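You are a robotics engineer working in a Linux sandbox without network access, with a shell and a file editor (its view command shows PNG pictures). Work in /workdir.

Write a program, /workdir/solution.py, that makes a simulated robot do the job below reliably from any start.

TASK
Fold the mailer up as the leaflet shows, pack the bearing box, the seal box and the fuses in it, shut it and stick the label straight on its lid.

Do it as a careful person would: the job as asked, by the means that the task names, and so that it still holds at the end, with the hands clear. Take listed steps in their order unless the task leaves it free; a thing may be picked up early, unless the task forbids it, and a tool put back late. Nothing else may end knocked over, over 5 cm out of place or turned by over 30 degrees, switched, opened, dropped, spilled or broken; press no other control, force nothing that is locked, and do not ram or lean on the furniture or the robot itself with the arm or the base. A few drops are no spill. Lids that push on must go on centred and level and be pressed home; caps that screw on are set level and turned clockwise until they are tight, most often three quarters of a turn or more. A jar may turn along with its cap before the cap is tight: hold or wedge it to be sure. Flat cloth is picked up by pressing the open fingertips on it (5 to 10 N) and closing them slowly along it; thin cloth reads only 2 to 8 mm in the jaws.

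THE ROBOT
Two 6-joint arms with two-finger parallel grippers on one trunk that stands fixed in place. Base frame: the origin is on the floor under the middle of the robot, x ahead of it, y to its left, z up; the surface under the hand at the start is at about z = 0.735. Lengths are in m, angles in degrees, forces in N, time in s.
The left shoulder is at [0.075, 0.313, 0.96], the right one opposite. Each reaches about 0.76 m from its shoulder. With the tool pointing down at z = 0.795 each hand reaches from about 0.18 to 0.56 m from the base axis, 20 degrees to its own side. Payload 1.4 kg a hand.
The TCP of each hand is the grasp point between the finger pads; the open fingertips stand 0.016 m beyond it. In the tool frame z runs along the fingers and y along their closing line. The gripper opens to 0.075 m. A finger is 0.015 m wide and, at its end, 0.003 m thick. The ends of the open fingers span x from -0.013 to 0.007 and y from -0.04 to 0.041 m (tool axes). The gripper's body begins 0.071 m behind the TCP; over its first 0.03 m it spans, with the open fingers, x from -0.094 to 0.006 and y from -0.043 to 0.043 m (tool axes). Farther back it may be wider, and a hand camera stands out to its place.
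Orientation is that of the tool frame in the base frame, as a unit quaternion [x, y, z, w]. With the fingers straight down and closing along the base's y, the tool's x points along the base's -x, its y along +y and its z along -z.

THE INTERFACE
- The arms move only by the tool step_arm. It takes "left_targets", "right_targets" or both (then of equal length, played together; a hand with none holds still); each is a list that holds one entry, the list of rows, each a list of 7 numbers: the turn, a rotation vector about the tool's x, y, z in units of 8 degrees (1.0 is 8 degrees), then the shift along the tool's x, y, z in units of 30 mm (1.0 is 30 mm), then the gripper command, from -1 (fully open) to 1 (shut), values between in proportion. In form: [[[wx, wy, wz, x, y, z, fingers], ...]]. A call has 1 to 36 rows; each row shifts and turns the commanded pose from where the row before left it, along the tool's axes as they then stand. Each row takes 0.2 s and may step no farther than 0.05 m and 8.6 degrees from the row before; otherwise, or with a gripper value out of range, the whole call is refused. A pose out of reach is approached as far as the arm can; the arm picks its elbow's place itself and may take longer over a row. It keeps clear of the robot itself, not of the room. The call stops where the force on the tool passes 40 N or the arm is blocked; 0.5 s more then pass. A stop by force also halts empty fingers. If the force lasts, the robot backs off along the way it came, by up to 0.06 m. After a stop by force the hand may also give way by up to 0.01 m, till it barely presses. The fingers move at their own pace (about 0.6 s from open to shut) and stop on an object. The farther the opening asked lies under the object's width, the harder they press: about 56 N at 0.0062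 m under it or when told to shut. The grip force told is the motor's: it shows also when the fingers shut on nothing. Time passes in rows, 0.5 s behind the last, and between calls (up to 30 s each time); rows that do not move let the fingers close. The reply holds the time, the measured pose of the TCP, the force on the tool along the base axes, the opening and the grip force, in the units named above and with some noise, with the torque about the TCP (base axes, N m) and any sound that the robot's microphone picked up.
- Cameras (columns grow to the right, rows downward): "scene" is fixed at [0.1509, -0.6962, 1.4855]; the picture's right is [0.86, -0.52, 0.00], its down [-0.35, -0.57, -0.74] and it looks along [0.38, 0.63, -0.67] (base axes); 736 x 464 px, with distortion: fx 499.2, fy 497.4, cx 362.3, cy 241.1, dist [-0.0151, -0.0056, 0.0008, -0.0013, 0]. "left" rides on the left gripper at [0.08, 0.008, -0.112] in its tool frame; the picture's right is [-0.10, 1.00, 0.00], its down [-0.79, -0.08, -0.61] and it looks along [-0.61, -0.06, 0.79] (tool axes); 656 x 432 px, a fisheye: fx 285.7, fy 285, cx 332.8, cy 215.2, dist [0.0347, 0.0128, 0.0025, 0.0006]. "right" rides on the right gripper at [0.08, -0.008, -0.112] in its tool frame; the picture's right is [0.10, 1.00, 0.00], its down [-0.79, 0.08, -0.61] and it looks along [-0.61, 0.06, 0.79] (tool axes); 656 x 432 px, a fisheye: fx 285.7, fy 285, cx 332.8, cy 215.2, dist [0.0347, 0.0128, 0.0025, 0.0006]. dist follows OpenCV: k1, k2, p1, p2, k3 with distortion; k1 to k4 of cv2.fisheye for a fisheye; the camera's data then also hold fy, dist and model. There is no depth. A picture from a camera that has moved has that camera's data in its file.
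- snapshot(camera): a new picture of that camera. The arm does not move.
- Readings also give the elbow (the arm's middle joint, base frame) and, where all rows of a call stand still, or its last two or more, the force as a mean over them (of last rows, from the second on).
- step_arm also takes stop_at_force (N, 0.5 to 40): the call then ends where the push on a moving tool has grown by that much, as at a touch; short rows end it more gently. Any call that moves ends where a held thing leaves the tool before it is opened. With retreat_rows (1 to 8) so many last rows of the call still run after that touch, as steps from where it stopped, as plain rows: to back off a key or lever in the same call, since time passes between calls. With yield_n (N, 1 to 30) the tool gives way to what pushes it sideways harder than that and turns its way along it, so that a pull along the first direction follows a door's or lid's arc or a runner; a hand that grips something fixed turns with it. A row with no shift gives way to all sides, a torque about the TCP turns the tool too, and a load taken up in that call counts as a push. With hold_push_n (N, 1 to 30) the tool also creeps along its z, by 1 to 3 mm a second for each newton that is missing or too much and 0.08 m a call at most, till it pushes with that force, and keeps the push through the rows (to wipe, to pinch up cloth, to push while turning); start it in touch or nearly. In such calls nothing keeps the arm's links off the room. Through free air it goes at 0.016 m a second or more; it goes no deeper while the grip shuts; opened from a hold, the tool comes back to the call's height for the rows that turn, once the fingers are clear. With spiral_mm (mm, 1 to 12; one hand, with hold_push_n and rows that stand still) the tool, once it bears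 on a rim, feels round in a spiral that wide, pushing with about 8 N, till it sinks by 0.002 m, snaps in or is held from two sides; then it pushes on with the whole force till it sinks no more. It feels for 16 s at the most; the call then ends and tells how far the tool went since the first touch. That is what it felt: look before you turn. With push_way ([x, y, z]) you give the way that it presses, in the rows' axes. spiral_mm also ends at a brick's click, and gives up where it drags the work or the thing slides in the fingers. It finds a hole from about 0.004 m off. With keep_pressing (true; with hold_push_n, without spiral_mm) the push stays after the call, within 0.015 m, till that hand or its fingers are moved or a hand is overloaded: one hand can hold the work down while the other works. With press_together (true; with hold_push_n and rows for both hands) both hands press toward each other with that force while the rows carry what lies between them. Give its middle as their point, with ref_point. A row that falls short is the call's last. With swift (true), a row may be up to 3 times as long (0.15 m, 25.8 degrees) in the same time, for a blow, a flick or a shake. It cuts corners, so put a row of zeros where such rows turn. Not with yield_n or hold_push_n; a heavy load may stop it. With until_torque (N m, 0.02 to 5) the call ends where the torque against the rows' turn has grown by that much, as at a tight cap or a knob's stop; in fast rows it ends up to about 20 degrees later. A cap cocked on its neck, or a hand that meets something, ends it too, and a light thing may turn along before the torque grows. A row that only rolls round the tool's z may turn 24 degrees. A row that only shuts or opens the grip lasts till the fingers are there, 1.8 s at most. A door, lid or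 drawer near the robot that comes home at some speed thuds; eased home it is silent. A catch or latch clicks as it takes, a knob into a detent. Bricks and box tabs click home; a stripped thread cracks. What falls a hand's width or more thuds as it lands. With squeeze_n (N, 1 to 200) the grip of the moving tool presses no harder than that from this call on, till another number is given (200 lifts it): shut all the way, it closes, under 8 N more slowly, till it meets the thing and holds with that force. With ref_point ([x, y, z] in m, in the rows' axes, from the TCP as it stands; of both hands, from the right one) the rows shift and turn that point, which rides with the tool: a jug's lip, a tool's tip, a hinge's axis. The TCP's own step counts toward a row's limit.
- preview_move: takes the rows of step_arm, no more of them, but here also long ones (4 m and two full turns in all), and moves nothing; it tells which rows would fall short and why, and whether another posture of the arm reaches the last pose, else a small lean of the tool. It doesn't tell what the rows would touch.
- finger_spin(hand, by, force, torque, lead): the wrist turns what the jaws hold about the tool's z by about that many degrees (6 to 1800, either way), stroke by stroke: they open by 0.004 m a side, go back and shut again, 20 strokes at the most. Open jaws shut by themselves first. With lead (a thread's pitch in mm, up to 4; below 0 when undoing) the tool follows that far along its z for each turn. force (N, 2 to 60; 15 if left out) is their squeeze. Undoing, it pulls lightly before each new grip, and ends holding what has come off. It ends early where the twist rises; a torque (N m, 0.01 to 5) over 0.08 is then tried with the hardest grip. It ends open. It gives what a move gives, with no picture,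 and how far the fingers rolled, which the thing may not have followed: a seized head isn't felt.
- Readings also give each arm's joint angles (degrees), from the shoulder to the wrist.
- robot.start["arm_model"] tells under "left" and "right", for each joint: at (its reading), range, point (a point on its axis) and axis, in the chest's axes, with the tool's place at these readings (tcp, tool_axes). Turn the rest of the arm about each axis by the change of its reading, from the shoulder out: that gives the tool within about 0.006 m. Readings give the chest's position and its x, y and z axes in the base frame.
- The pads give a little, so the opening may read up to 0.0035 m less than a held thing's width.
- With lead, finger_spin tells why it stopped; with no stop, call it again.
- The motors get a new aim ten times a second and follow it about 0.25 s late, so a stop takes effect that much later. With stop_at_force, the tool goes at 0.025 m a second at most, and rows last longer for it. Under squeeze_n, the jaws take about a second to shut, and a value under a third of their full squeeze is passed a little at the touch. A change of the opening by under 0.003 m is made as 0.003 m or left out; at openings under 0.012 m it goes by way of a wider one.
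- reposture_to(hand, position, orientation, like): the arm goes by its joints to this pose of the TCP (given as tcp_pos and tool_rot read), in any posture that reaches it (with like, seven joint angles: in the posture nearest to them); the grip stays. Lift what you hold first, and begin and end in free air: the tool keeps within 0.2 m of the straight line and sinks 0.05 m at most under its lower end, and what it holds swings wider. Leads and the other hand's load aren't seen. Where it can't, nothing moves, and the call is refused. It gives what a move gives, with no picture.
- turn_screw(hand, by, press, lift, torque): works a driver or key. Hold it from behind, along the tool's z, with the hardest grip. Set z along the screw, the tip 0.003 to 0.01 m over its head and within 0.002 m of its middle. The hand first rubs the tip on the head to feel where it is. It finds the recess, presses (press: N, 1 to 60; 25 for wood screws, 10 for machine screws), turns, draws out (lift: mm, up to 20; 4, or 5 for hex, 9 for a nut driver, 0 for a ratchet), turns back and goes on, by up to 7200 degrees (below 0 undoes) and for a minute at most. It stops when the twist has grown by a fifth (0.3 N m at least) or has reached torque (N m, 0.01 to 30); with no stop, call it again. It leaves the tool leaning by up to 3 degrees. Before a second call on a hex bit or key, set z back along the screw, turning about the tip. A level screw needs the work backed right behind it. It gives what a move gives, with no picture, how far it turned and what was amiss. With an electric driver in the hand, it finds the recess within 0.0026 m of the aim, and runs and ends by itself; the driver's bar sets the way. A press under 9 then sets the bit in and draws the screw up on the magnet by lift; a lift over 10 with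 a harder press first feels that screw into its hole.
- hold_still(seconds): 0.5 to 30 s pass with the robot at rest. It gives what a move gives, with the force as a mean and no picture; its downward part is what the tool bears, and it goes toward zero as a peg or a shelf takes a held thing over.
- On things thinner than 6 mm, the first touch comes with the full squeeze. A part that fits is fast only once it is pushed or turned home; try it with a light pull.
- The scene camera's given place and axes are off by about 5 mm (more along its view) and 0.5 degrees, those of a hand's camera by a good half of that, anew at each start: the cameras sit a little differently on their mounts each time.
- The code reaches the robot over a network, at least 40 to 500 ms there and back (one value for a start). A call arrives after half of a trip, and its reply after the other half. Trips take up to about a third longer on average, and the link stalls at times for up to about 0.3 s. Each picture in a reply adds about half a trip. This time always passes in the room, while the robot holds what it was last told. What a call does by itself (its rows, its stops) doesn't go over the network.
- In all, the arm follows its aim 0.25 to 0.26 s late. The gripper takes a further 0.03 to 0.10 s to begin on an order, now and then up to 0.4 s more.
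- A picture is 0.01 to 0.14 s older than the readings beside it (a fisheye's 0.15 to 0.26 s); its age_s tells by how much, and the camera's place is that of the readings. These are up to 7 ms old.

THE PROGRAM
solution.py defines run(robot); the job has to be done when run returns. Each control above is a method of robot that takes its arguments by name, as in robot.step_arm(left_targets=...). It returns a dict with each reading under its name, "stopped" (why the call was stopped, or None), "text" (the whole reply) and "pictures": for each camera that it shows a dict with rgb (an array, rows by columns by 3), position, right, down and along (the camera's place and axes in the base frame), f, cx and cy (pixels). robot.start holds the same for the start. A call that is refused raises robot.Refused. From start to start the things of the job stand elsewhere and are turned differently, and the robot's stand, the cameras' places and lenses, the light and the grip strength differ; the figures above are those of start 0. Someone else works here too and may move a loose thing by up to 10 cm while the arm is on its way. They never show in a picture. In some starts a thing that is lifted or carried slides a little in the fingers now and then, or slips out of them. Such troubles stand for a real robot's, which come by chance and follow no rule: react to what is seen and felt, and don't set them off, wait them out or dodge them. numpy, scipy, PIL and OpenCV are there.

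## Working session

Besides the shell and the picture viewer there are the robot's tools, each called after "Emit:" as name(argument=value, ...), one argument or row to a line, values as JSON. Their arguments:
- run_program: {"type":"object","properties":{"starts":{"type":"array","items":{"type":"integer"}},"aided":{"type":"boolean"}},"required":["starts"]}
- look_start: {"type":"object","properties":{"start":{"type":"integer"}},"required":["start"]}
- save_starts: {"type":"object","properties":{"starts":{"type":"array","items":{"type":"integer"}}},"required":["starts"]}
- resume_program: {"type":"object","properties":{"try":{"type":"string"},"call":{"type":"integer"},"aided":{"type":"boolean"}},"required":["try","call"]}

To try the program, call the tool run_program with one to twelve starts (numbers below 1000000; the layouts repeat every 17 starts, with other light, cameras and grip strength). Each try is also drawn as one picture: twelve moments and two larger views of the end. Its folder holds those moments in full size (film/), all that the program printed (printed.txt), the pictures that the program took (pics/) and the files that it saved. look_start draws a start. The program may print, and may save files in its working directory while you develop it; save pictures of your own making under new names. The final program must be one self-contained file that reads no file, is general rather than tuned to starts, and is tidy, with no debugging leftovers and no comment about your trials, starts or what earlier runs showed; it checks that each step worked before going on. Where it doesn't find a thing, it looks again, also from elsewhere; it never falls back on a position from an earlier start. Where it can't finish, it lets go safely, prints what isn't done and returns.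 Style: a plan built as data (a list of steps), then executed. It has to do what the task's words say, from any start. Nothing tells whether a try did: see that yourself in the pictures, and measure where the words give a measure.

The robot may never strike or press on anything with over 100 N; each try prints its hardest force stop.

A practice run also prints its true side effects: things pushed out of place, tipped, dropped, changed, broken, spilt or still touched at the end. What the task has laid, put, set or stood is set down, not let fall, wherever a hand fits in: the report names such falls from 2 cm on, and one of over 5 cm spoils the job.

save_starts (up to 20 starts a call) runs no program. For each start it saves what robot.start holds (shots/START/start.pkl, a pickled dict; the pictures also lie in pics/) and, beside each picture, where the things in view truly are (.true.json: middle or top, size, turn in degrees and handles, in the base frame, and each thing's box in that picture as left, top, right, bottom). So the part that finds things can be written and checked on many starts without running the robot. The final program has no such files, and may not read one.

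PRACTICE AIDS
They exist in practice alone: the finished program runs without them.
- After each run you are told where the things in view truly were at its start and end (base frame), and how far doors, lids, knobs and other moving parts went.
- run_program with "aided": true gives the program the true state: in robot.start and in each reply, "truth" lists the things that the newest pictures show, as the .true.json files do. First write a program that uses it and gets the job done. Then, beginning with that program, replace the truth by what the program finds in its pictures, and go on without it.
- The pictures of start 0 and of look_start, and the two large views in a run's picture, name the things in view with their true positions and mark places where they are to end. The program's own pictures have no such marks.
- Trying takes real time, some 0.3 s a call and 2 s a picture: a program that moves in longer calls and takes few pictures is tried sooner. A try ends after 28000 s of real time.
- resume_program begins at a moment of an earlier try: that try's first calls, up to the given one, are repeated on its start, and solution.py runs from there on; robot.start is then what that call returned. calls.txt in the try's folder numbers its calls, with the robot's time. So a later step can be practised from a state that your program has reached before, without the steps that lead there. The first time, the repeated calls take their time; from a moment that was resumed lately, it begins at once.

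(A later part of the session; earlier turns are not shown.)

```bash
cd /workdir && cat src/g_camera.py
```

```text
# ---------------------------------------------------------------- pictures

def given_camera(data):
    R = Rotation.from_matrix(np.array([data["right"], data["down"], data["along"]]).T).as_matrix()
    return pose(R, 1000 * np.array(data["position"]))


class Picture:
    """A picture whose colours are told against the green of the table. What the balls hide is left out."""

    def __init__(self, data, camera, balls):
        self.camera, self.fisheye, self.lens = camera, data["model"] == "fisheye", np.array(data["dist"])
        self.focal, self.middle = np.array([data["f"], data["fy"]]), np.array([data["cx"], data["cy"]])
        self.colours = colours = cv2.GaussianBlur(data["rgb"].astype(np.float32), (0, 0), 0.8)
        red, green, blue = np.log(colours + 12).transpose(2, 0, 1)
        shades = np.array([np.log(colours.mean(2) + 12), 0.6 * (red - green) - 0.8 * (blue - green),
                           -0.8 * (red - green) - 0.6 * (blue - green)])
        light, warmth, green = shades
        table = (light > 4.1) & (np.abs(warmth - 0.02) < 0.15) & (np.abs(green - 0.13) < 0.075)
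        usual = np.median(shades[:, table], axis=1) if table.any() else np.float32([5, 0, 0.09])
        self.light, self.warmth, self.green = shades - usual[:, None, None]
        hidden = cv2.dilate(np.uint8(colours.max(2) < 9), np.ones((7, 7)))
        for x, y, z, radius in np.column_stack([carry(inverse(camera), balls[:, :3]), balls[:, 3]]):
            if z > radius:
                frame = axes([x, y, z], [1, 0, 0])
                rim = [x, y, z] + (radius + 2) * np.column_stack([cosd(RIM), sind(RIM)]) @ frame[:, :2].T
                cv2.fillPoly(hidden, [self.project(rim, np.eye(4)).clip(-4000, 4000).astype(np.int32)], 1)
        self.clear = np.float32(1 - hidden)

    def project(self, points, camera=None):
        x, y, z = np.moveaxis(carry(inverse(self.camera if camera is None else camera), points), -1, 0)
        k = self.lens
        if self.fisheye:
            r = np.hypot(x, y) + 1e-9
            angle = np.arctan2(r, z)
            scale = angle * np.polyval([*k[3::-1], 1], angle ** 2) / r
            x, y = x * scale, y * scale
        else:
            x, y = (x / z.clip(1)).clip(-1.3, 1.3), (y / z.clip(1)).clip(-1.3, 1.3)
            r2 = x * x + y * y
            scale = np.polyval([k[4], k[1], k[0], 1], r2) + 2 * k[2] * y + 2 * k[3] * x
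            x, y = x * scale + k[3] * r2, y * scale + k[2] * r2
        return np.stack([x, y], -1) * self.focal + self.middle

    def sample(self, image, points):
        return read_pixels(image, self.project(points))


RIM = np.arange(0, 360, 30)


def read_pixels(image, pixels):
    grid = np.float32(pixels).reshape(-1, pixels.shape[-2], 2)
    return cv2.remap(image, grid, None, cv2.INTER_LINEAR).reshape(pixels.shape[:-1])


def level_grid(frame, reach, cell, height=0):
    steps = np.arange(-reach, reach + 1) * cell
    return carry(frame, np.stack(np.meshgrid(steps, steps, height, indexing="ij"), -1)[:, :, 0])


def patches(picture, core):
    """The largest patches round a core of pixels, out to where their colour is half gone, with any print filled in."""
    def mean_colour(mask):
        total = cv2.blur(np.dstack([picture.colours, np.ones_like(mask)]) * mask[..., None], (13, 13))
        return total[..., :3] / (total[..., 3:] + 1e-6)

    near = cv2.dilate(np.float32(core), np.ones((7, 7)))
    inside, outside = mean_colour(np.float32(core)), mean_colour(1 - near)
    mask = core | (near * ((picture.colours - (inside + outside) / 2) * (inside - outside)).sum(2) > 0)
    mask = cv2.morphologyEx(np.uint8(mask), cv2.MORPH_CLOSE, np.ones((9, 9)))
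    paint = np.zeros(mask.shape, np.float32)
    for rim in sorted(cv2.findContours(mask, cv2.RETR_EXTERNAL, cv2.CHAIN_APPROX_SIMPLE)[0], key=cv2.contourArea)[-8:]:
        cv2.fillPoly(paint, [cv2.convexHull(rim)], 1)
    return cv2.GaussianBlur(paint, (0, 0), 0.8)


def brown(picture):
    return picture.warmth / 0.3 - 2 * (np.abs(picture.green + 0.04) - 0.15).clip(0)


def white(picture):
    paint = np.minimum(-picture.green / 0.07, 2 * np.exp(picture.light) - 1).clip(0, 1)
    return cv2.morphologyEx(np.minimum(paint, 1.2 - brown(picture)), cv2.MORPH_CLOSE, np.ones((5, 5)))


def slate(picture):
    return np.minimum(2 - 2 * np.exp(picture.light), 0.5 - picture.warmth / 0.1).clip(0, 1)


Kind = namedtuple("Kind", "size paint")
KINDS = {"bearing box": Kind((55, 55, 19), lambda picture: patches(picture, picture.warmth < -0.28)),
         "seal box": Kind((44, 44, 28), lambda picture: patches(picture, picture.green > 0.28)),
         "fuses": Kind((62, 30, 22), lambda picture: patches(picture, picture.green < -0.33)),
         "board": Kind((150, 260, 9), brown),
         "feeder": Kind((112, 112, 75), slate),
         "label": Kind((80, 60, 0.2), white),
         "leaflet": Kind((3, 425, 310), white)}
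ITEMS = ("bearing box", "seal box", "fuses")


@dataclass(eq=False)
class Piece(Thing):
    """A thing in the shape of a box that stands on its frame."""
    name: str
    bloom = 0.6

    @property
    def size(self):
        return KINDS[self.name].size

    def solids(self):
        return {self.name: block(self.frame, *self.size)}

    def paint(self, picture):
        return KINDS[self.name].paint(picture)


class Leaflet(Piece):
    """It leans away from the robot, and only its foot stands out against the table."""

    def solids(self):
        return {self.name: block(self.frame @ pose(rot_y(25)), *self.size)}

    def is_straight(self, points):
        return points[:, 2] < 70


# ---------------------------------------------------------------- fitting shapes to pictures

Edges = namedtuple("Edges", "points normals owners outline")
EDGE_STEP = 6.0
CAMERA_DOUBT = np.r_[np.radians([0.2] * 3), [1.0] * 3]
LOOSE_CAMERA = np.r_[np.radians([5] * 3), [25.0] * 3]


class Fit(namedtuple("Fit", "thing count expected cameras certainty")):
    """A thing as found, with the count of points of its outline that showed and of those that should have."""

    @property
    def share(self):
        return self.count / max(self.expected, 1)


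@lru_cache
def prism_edges(corners, height):
    """Points on the edges of a prism, each with the normals of the two faces that meet there."""
    corners = np.column_stack([corners, np.zeros(len(corners))])
    ends, up = np.roll(corners, -1, 0), np.array([0, 0, 1.0])
    sides, rows = unit(np.cross(ends - corners, up)), []
    for a, b, side, before in zip(corners, ends, sides, np.roll(sides, 1, 0)):
        for begin, end, face in ((a, b, -up), (a + height * up, b + height * up, up), (a, a + height * up, before)):
            count = int(np.linalg.norm(end - begin) / EDGE_STEP + 0.3)
            rows += [(begin + (end - begin) * (i + 0.5) / count, side, face) for i in range(count)]
    return np.array(rows).transpose(1, 0, 2)


def visible_edges(thing, eye, only=None, others=None):
    """The edges that show from the eye: the outline of the thing, and those between its differently lit parts."""
    solids, rows = thing.solids(), []
    for owner, (name, (T, corners, height)) in enumerate(solids.items()):
        if only is None or name in only:
            points, one, two = prism_edges(tuple(corners), height)
            rays = points - carry(inverse(T), eye)
            a, b = (rays * one).sum(1, keepdims=True), (rays * two).sum(1, keepdims=True)
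            shown = (a * b < 0)[:, 0] & thing.is_straight(points)
            normals = unit(np.abs(b) * one + np.abs(a) * two) @ T[:3, :3].T
            rows.append(np.column_stack([carry(T, points), normals, np.full(len(points), owner)])[shown])
    rows = np.vstack(rows)
    points, normals, owners = np.maximum(rows[:, :3], [-np.inf, -np.inf, TABLE + CARD / 2]), rows[:, 3:6], np.int_(rows[:, 6])
    solids = {**solids, **(others or {})}
    behind, depth = Obstacles(solids).hits(eye, unit(points + 2.6 * normals - eye))
    faces = np.array([solid.pose[:3, 2] for solid in solids.values()])
    outline = np.isinf(depth) | (behind >= len(solids) - len(others or {}))
    shown = (depth > np.linalg.norm(points - eye, axis=1) - 4) & (outline | (np.abs(faces @ faces.T)[owners, behind] < 0.85))
    return Edges(points[shown], normals[shown], owners[shown], outline[shown])


def edge_offsets(picture, paint, camera, edges, reach):
    """How far outward of each edge the picture shows it (nan if not at all), pixels to a mm, and whether it is in view."""
    pixels = picture.project(edges.points, camera)
    outward = picture.project(edges.points + edges.normals, camera) - pixels
    scale = np.linalg.norm(outward, axis=1) + 1e-9
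    radius = np.clip(reach * scale, 2.5, 45)[:, None]
    steps = np.arange(-int(radius.max()) - 5, int(radius.max()) + 5.1, 0.5)
    lines = pixels[:, None] + steps[:, None] * (outward / scale[:, None])[:, None]
    along = (outward / scale[:, None])[:, None, ::-1] * [1, -1]
    colour, light = (sum(read_pixels(image, lines + k * along) for k in (-1.5, 0, 1.5)) / 3 for image in (paint, picture.light))
    clear = read_pixels(picture.clear, lines) > 0.99
    profile = np.where(edges.outline[:, None], colour, 3 * light)
    slope, drop = -gaussian_filter1d(profile, 1.5, axis=1, order=1), profile[:, :-16] - profile[:, 16:]
    inner = (np.abs(slope[:, 8:-8]) > 0.045) & (colour[:, :-16] > 0.5) & (colour[:, 16:] > 0.5)
    slope = np.where(edges.outline[:, None], slope, np.abs(slope))
    before, here, after = slope[:, 7:-9], slope[:, 8:-8], slope[:, 9:-7]
    likely = (np.where(edges.outline[:, None], (drop > 0.45) & (colour[:, :-16] > 0.55), inner) & (here > before) & (here >= after)
              & clear[:, :-16] & clear[:, 16:] & (np.abs(steps[8:-8]) <= radius))
    best = np.arange(len(pixels)), np.argmax(likely * here * (1 - 0.4 * np.abs(steps[8:-8]) / radius), axis=1)
    bend = np.where(likely[best], (before - 2 * here + after)[best], np.nan)
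    middle = len(steps) // 2
    return ((steps[8:-8][best[1]] + 0.25 * (before - after)[best] / bend) / scale, scale,
            clear[:, middle - 10:middle + 11].all(1))


def fit_thing(pictures, guess, reach=20, camera_doubt=CAMERA_DOUBT, others=None):
    """Moves a thing, its loose parts and a little the cameras, till its edges lie on those in the pictures."""
    paints = [guess.paint(picture) for picture in pictures]
    doubts = np.concatenate([guess.doubts] + [np.append(camera_doubt, guess.bloom)] * len(pictures))
    own, change = len(guess.doubts), np.zeros(len(doubts))

    def state():
        return guess.changed(change[:own]), [p.camera @ nudge(by[:6]) for p, by in zip(pictures, change[own:].reshape(-1, 7))]

    for reach in [*np.geomspace(reach, 2.5, 3 + int(reach / 7)), 2.5]:
        (thing, cameras), rows = state(), []
        for i, (picture, paint, camera) in enumerate(zip(pictures, paints, cameras)):
            edges = visible_edges(thing, camera[:3, 3], others=others)
            if len(edges.points):
                offsets, scale, in_view = edge_offsets(picture, paint, camera, edges, reach)
                normals, J = edges.normals @ camera[:3, :3], np.zeros((len(offsets), len(doubts)))
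                J[:, :own] = thing.edge_motion(edges)
                J[:, own + 7 * i:own + 7 * i + 7] = np.column_stack(
                    [cross(normals, carry(inverse(camera), edges.points)), -normals, edges.outline / scale])
                noise = np.hypot(0.5 / scale, np.where(edges.outline, 0.4, 1.5))
                rows.append(np.column_stack([offsets, noise, edges.outline & in_view, J]))
        rows = np.vstack([np.zeros((0, 3 + len(doubts))), *rows])
        expected, rows = rows[:, 2].sum(), rows[np.isfinite(rows[:, 0])]
        (offsets, noise, counted), J, step = rows[:, :3].T, rows[:, 3:], np.zeros(len(doubts))
        for width in reach * np.array([1, 0.5, 0.25, 0.25]):
            weights = 1 / (noise ** 2 + (width / 3) ** 2) / (1 + ((offsets - J @ step) / np.maximum(width, 1.5 * noise)) ** 2) ** 2
            certainty = J.T @ (J * weights[:, None])
            step = np.linalg.solve(certainty + np.diag(doubts ** -2), J.T @ (weights * offsets) - change / doubts ** 2)
        change += step
    count = (counted * (np.abs(offsets - J @ step) < 3 * noise)).sum()
    thing, cameras = state()
    return Fit(thing, count, expected, cameras, certainty)


def search_thing(pictures, guess, reach, turn, margin=8):
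    """The guess, shifted and turned on the table to where its outline suits the pictures best."""
    cell, views = margin / 2, []
    for picture in pictures:
        edges = visible_edges(guess, picture.camera[:3, 3])
        points = [carry(inverse(guess.frame), edges.points + side * edges.normals)[edges.outline] for side in (-margin, margin)]
        views.append((picture, np.vstack(points), np.repeat([1, -1], edges.outline.sum())))
    radius = int(max(np.hypot(*points[:, :2].T).max() for _, points, _ in views) / cell) + 1
    turns, reach = np.linspace(-turn, turn, 1 + 2 * int(np.ceil(turn * radius / 150))), int(reach / cell)
    scores = np.zeros((len(turns), 2 * reach + 1, 2 * reach + 1))
    for picture, points, signs in views:
        paint = (guess.paint(picture).clip(0, 1) - 0.5) * picture.clear
        eye = carry(inverse(guess.frame), picture.camera[:3, 3])
        levels = 30 * np.round(points[:, 2] / 30)
        points = points + (points - eye) * np.clip((levels - points[:, 2]) / (points[:, 2] - eye[2]), -0.15, 0.15)[:, None]
        for level in np.unique(levels):
            layer = picture.sample(paint, level_grid(guess.frame, reach + radius, cell, level))
            for score, angle in zip(scores, turns):
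                cells = np.round(points[levels == level] @ rot_z(angle).T / cell).clip(-radius, radius).astype(int) + radius
                pattern = np.zeros((2 * radius + 1, 2 * radius + 1), np.float32)
                np.add.at(pattern, (cells[:, 0], cells[:, 1]), signs[levels == level])
                score += cv2.matchTemplate(layer, pattern, cv2.TM_CCORR)
    k, i, j = np.unravel_index(scores.argmax(), scores.shape)
    return guess.placed(guess.frame @ pose(rot_z(turns[k]), [(i - reach) * cell, (j - reach) * cell, 0]))
```

```bash
cd /workdir && cat src/h_sight.py
```

```text
# ---------------------------------------------------------------- looking

Shot = namedtuple("Shot", "name data angles mount")
Sighting = namedtuple("Sighting", "shot picture place weights")
SCENE_SPREAD = np.r_[np.radians([0.5] * 3), 5, 5, 10]
CAMERA_PLACE = np.array([80, 0, -128])
ARM_UNREST = np.r_[np.radians([0.06] * 3), [0.4] * 3]


def shoot(bench, name, reply=None):
    data, hands = (reply or bench.robot.snapshot(camera=name))["pictures"][name], bench.hands
    if name not in HANDS:
        return Shot(name, data, None, given_camera(data))
    return Shot(name, data, hands.link_angles(name), inverse(hands.read_pose(name)) @ given_camera(data))


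def true_camera(bench, shot):
    if shot.name not in HANDS:
        return shot.mount @ nudge(bench.scene_errors)
    arm = bench.hands.arms[shot.name]
    return arm.true_pose(shot.angles) @ shot.mount @ nudge(arm.errors[6:12])


def develop(bench, shot):
    hands = bench.hands
    balls = [arm_balls(hands.arms[hand], hands.link_angles(hand), hands.opening(hand)) for hand in HANDS]
    return Picture(shot.data, true_camera(bench, shot), np.vstack(balls))


def sight_blank(bench, shot, guess, reach, turn):
    """Where the camera stood as seen from the flat blank, or None if the picture does not show the blank well."""
    picture = develop(bench, shot)
    blank = search_thing([picture], replace(guess, doubts=guess.doubts * 1e-4), reach, turn, margin=14)
    fit = fit_thing([picture], blank, 40, LOOSE_CAMERA)
    if fit.share < 0.8 or fit.count < 90:
        return None
    spread = 2 * np.linalg.inv(fit.certainty[-7:, -7:])[:6, :6] + np.diag(ARM_UNREST ** 2)
    return Sighting(shot, picture, inverse(blank.frame) @ fit.cameras[0], np.linalg.cholesky(np.linalg.inv(spread)).T)


def on_table(T):
    return pose(rot_z(heading(T)), [T[0, 3], T[1, 3], TABLE])


def varied_views(bench, hand, target, count):
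    """Poses in which a hand sees the target, with postures as unlike as can be, in an order that is short to drive."""
    arm, obstacles, other, views = bench.hands.arms[hand], Obstacles(bench.solids()), bench.balls(OTHER[hand]), []
    for _ in range(1500):
        R = tool(hand, *bench.chance.uniform([-70, -10, -25], [150, 50, 45]))
        sight = bench.chance.uniform(220, 400) * unit(bench.chance.normal([-0.3, 0, 0.95], [0.08, 0.25, 0]))
        T = pose(R, target - R @ (sight + CAMERA_PLACE))
        if len(views) < 50 and obstacles.gaps(hand_balls(T, 0)).min() > 30:
            q, miss = bench.posture(hand, T, margin=8)
            balls = arm_balls(arm, q, 0)
            if miss < 1 and obstacles.gaps(balls).min() > 30 and ball_gap(balls, other) > 60:
                views.append((T, q))
    postures, chosen, tour = np.array([bench.hands.angles[hand]] + [q for _, q in views]), [0], [0]
    unlike = cdist(postures, postures)
    for _ in range(min(count, len(views))):
        chosen.append(unlike[chosen].min(0).argmax())
    while len(tour) < len(chosen):
        tour.append(min(set(chosen) - set(tour), key=unlike[tour[-1]].item))
    return [views[i - 1][0] for i in tour[1:]]


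def adjust_errors(bench, sightings):
    """Finds the errors of the arms and cameras and the blank's place; gives how badly each sighting agrees."""
    mean, spread = np.r_[ERROR_MEAN, ERROR_MEAN, np.zeros(9)], np.r_[ERROR_SPREAD, ERROR_SPREAD, SCENE_SPREAD, 20, 100, 100]
    guess, (left, right) = bench.mailer, bench.hands.arms.values()

    def misses(shares):
        left.errors, right.errors, bench.scene_errors, moved = np.split(mean + shares * spread, [18, 36, 42])
        bench.mailer = guess.changed(moved)
        return np.array([s.weights @ six_of(inverse(bench.mailer.frame @ s.place) @ true_camera(bench, s.shot))
                         for s in sightings])

    best = least_squares(lambda shares: np.append(misses(shares), shares), np.zeros(len(mean)), ftol=1e-3).x
    return np.linalg.norm(misses(best), axis=1)


def calibrate(bench):
    """Finds the flat blank and uses it as the target by which the errors of both arms are measured."""
    sightings = []

    def sight(name):
        reach, turn = (110, 20) if sightings else (400, 180)
        sighting = sight_blank(bench, shoot(bench, name), bench.mailer, reach, turn)
        if sighting and not sightings:
            bench.mailer = Mailer(on_table(sighting.picture.camera @ inverse(sighting.place)))
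        if sighting:
            sightings.append(sighting)

    rests = {hand: Aim(pose(tool(hand, out=15, back=5), carry(TABLE_MIDDLE, [-60, SIDE[hand] * 330, 230])), 0) for hand in HANDS}
    for hand in HANDS:
        bench.go(hand, rests[hand])
    for name in ("scene", *HANDS):
        sight(name)
    for hand in HANDS:
        for view in varied_views(bench, hand, carry(bench.mailer.frame, [50, 0, 0]), 8):
            bench.go(hand, Aim(view, 0))
            bench.hands.wait(0.5)
            sight(hand)
        bench.go(hand, rests[hand])
    while all(sum(s.shot.name == hand for s in sightings) >= 7 for hand in HANDS):
        misses = adjust_errors(bench, sightings)
        if misses.max() < 6:
            for sighting in sightings:
                sighting.picture.camera = true_camera(bench, sighting.shot)
            bench.pictures = [sighting.picture for sighting in sightings]
            return
        del sightings[misses.argmax()]
    raise Trouble("the pictures do not agree on where the blank lies")


def take_pictures(bench, *names):
    bench.pictures = [develop(bench, shoot(bench, name)) for name in names]
    return bench.pictures


def pictures_from_elsewhere(bench, hands, target):
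    pictures = []
    for hand in hands:
        for view in varied_views(bench, hand, target + [0, SIDE[hand] * 100 * (len(hands) - 1), 0], 4 // len(hands)):
            bench.go(hand, Aim(view, 0))
            bench.hands.wait(0.5)
            pictures += take_pictures(bench, hand)
        stand_by(bench, hand)
    return pictures + take_pictures(bench, "scene")


def nearer_hand(bench, thing):
    return "left" if thing.frame[1, 3] > bench.mailer.frame[1, 3] else "right"


def spot_piece(pictures, guess, reach, turn, others=None):
    margin = np.clip(min(guess.size[1], 120) / 10, 6, 12)
    return fit_thing(pictures, search_thing(pictures, guess, reach, turn, margin), margin, others=others)


def find_piece(bench, guess, reach, turn, least=0.7):
    """Looks for a piece in the newest pictures and, failing that, from other places."""
    pictures = bench.pictures
    for hands in (None, HANDS, ["left"], ["right"]):
        if hands:
            aside = [0, sum(SIDE[hand] for hand in hands) * reach / 2, 0]
            pictures = pictures_from_elsewhere(bench, hands, guess.frame[:3, 3] + aside)
        fit = spot_piece(pictures, guess, reach, turn)
        if fit.share > least and fit.count > 35:
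            bench.pieces[guess.name] = fit.thing
            return fit.thing
    raise Trouble(f"the {guess.name} is not to be found")


def find_label(bench):
    """The label's frame points from its free end to the feeder."""
    feeder = find_piece(bench, Piece(TABLE_MIDDLE, "feeder"), 560, 45, least=0.3)
    label = find_piece(bench, Piece(feeder.frame @ shift(0, 0, feeder.size[2]), "label"), 60, 90)
    if carry(inverse(label.frame), feeder.frame[:3, 3])[0] < 0:
        bench.pieces["label"] = label.placed(label.frame @ pose(rot_z(180)))


def find_table_edge(pictures):
    grid = level_grid(TABLE_MIDDLE, 70, 5)[:70]
    seen = sum(picture.sample(picture.clear * (brown(picture) < 0.6), grid) for picture in pictures).sum(1)
    green = sum(picture.sample(picture.clear * (picture.green > -0.04) * (picture.light > -0.6) * (brown(picture) < 0.3), grid)
                for picture in pictures).sum(1)
    return grid[np.cumsum(green / (seen + 1) - 0.5).argmin(), 0, 0] + 3


def survey(bench):
    """Finds all the other things on the table."""
    pictures = bench.pictures
    items = [find_piece(bench, Piece(TABLE_MIDDLE @ shift(0, 0, 9), name), 560, 90) for name in ITEMS]
    find_piece(bench, Piece(on_table(items[1].frame), "board"), 130, 90, least=0.5)
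    find_label(bench)
    find_piece(bench, Leaflet(TABLE_MIDDLE @ shift(320, 0, 0), "leaflet"), 260, 35, least=0.5)
    bench.table_edge, bench.unseen = find_table_edge(pictures), {}


def best_fold(pictures, mailer, crease):
    """The angle of a crease at which the edges of its panel show best."""
    paints = [mailer.paint(picture) for picture in pictures]

    def support(angle):
        total = -0.02 * abs(angle - mailer.folds[crease])
        for picture, paint in zip(pictures, paints):
            edges = visible_edges(mailer.folded({crease: angle}), picture.camera[:3, 3],
                                  [name for name in PANELS if hangs_on(name, crease)])
            if len(edges.points):
                offsets, _, in_view = edge_offsets(picture, paint, picture.camera, edges, 3.5)
                total += in_view @ (np.isfinite(offsets) - np.where(edges.outline, 0.5, 0.4))
        return total

    return max(np.arange(-20.0, 125, 4), key=support)


def see_mailer(pictures, mailer, creases):
    mailer = fit_thing(pictures, mailer).thing
    for crease in creases:
        mailer = mailer.folded({crease: best_fold(pictures, mailer, crease)})
    return fit_thing(pictures, mailer, 12)


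def stand_by(bench, hand):
    """Takes a hand to its side of the mailer, from where it sees the whole of it."""
    x, y = bench.mailer.frame[:2, 3]
    aim = Aim(pose(tool(hand, out=22, back=10), [np.clip(x - 25, 330, 380), y + SIDE[hand] * 265, TABLE + 175]), 0)
    if max(apart(aim.pose, bench.hands.aims[hand].pose)) > 20:
        bench.go(hand, aim)


def inspect(bench, creases=()):
    """Stands back and finds the mailer and its folds; those named may be anywhere."""
    for hand in sorted(HANDS, key=lambda hand: -bench.hands.aims[hand].pose[2, 3]):
        stand_by(bench, hand)
    pictures = take_pictures(bench, "scene", *HANDS)
    for attempt in range(3):
        fits = [see_mailer(pictures, bench.mailer, creases)]
        if fits[0].share < 0.8:
            fits.append(see_mailer(pictures, search_thing(pictures, bench.mailer, 160, 45), creases))
        fit = max(fits, key=lambda fit: fit.share)
        if fit.share < 0.75:
            loose = [name for name, doubt in zip(CREASES, fit.thing.doubts[3:]) if doubt > 1]
            fit = max(fit, see_mailer(pictures, fit.thing, loose), key=lambda fit: fit.share)
        if fit.share > 0.7 - 0.1 * attempt and fit.count > 100:
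            bench.mailer = fit.thing
            return
        pictures = pictures_from_elsewhere(bench, HANDS, bench.mailer.frame[:3, 3])
    raise Trouble("the mailer cannot be made out")


def arrive(bench, hand, aim):
    """Takes a hand close to the mailer and makes sure from there that the mailer is still in its place."""
    bench.go(hand, aim)
    mailer = bench.mailer
    fit = fit_thing(take_pictures(bench, hand), replace(mailer, doubts=np.r_[1, 3, 3, mailer.doubts[3:] / 2]), 8)
    if fit.count < 0.55 * (fit.expected - 20):
        raise Trouble("the mailer has moved")
    bench.mailer = replace(fit.thing, doubts=mailer.doubts)
```

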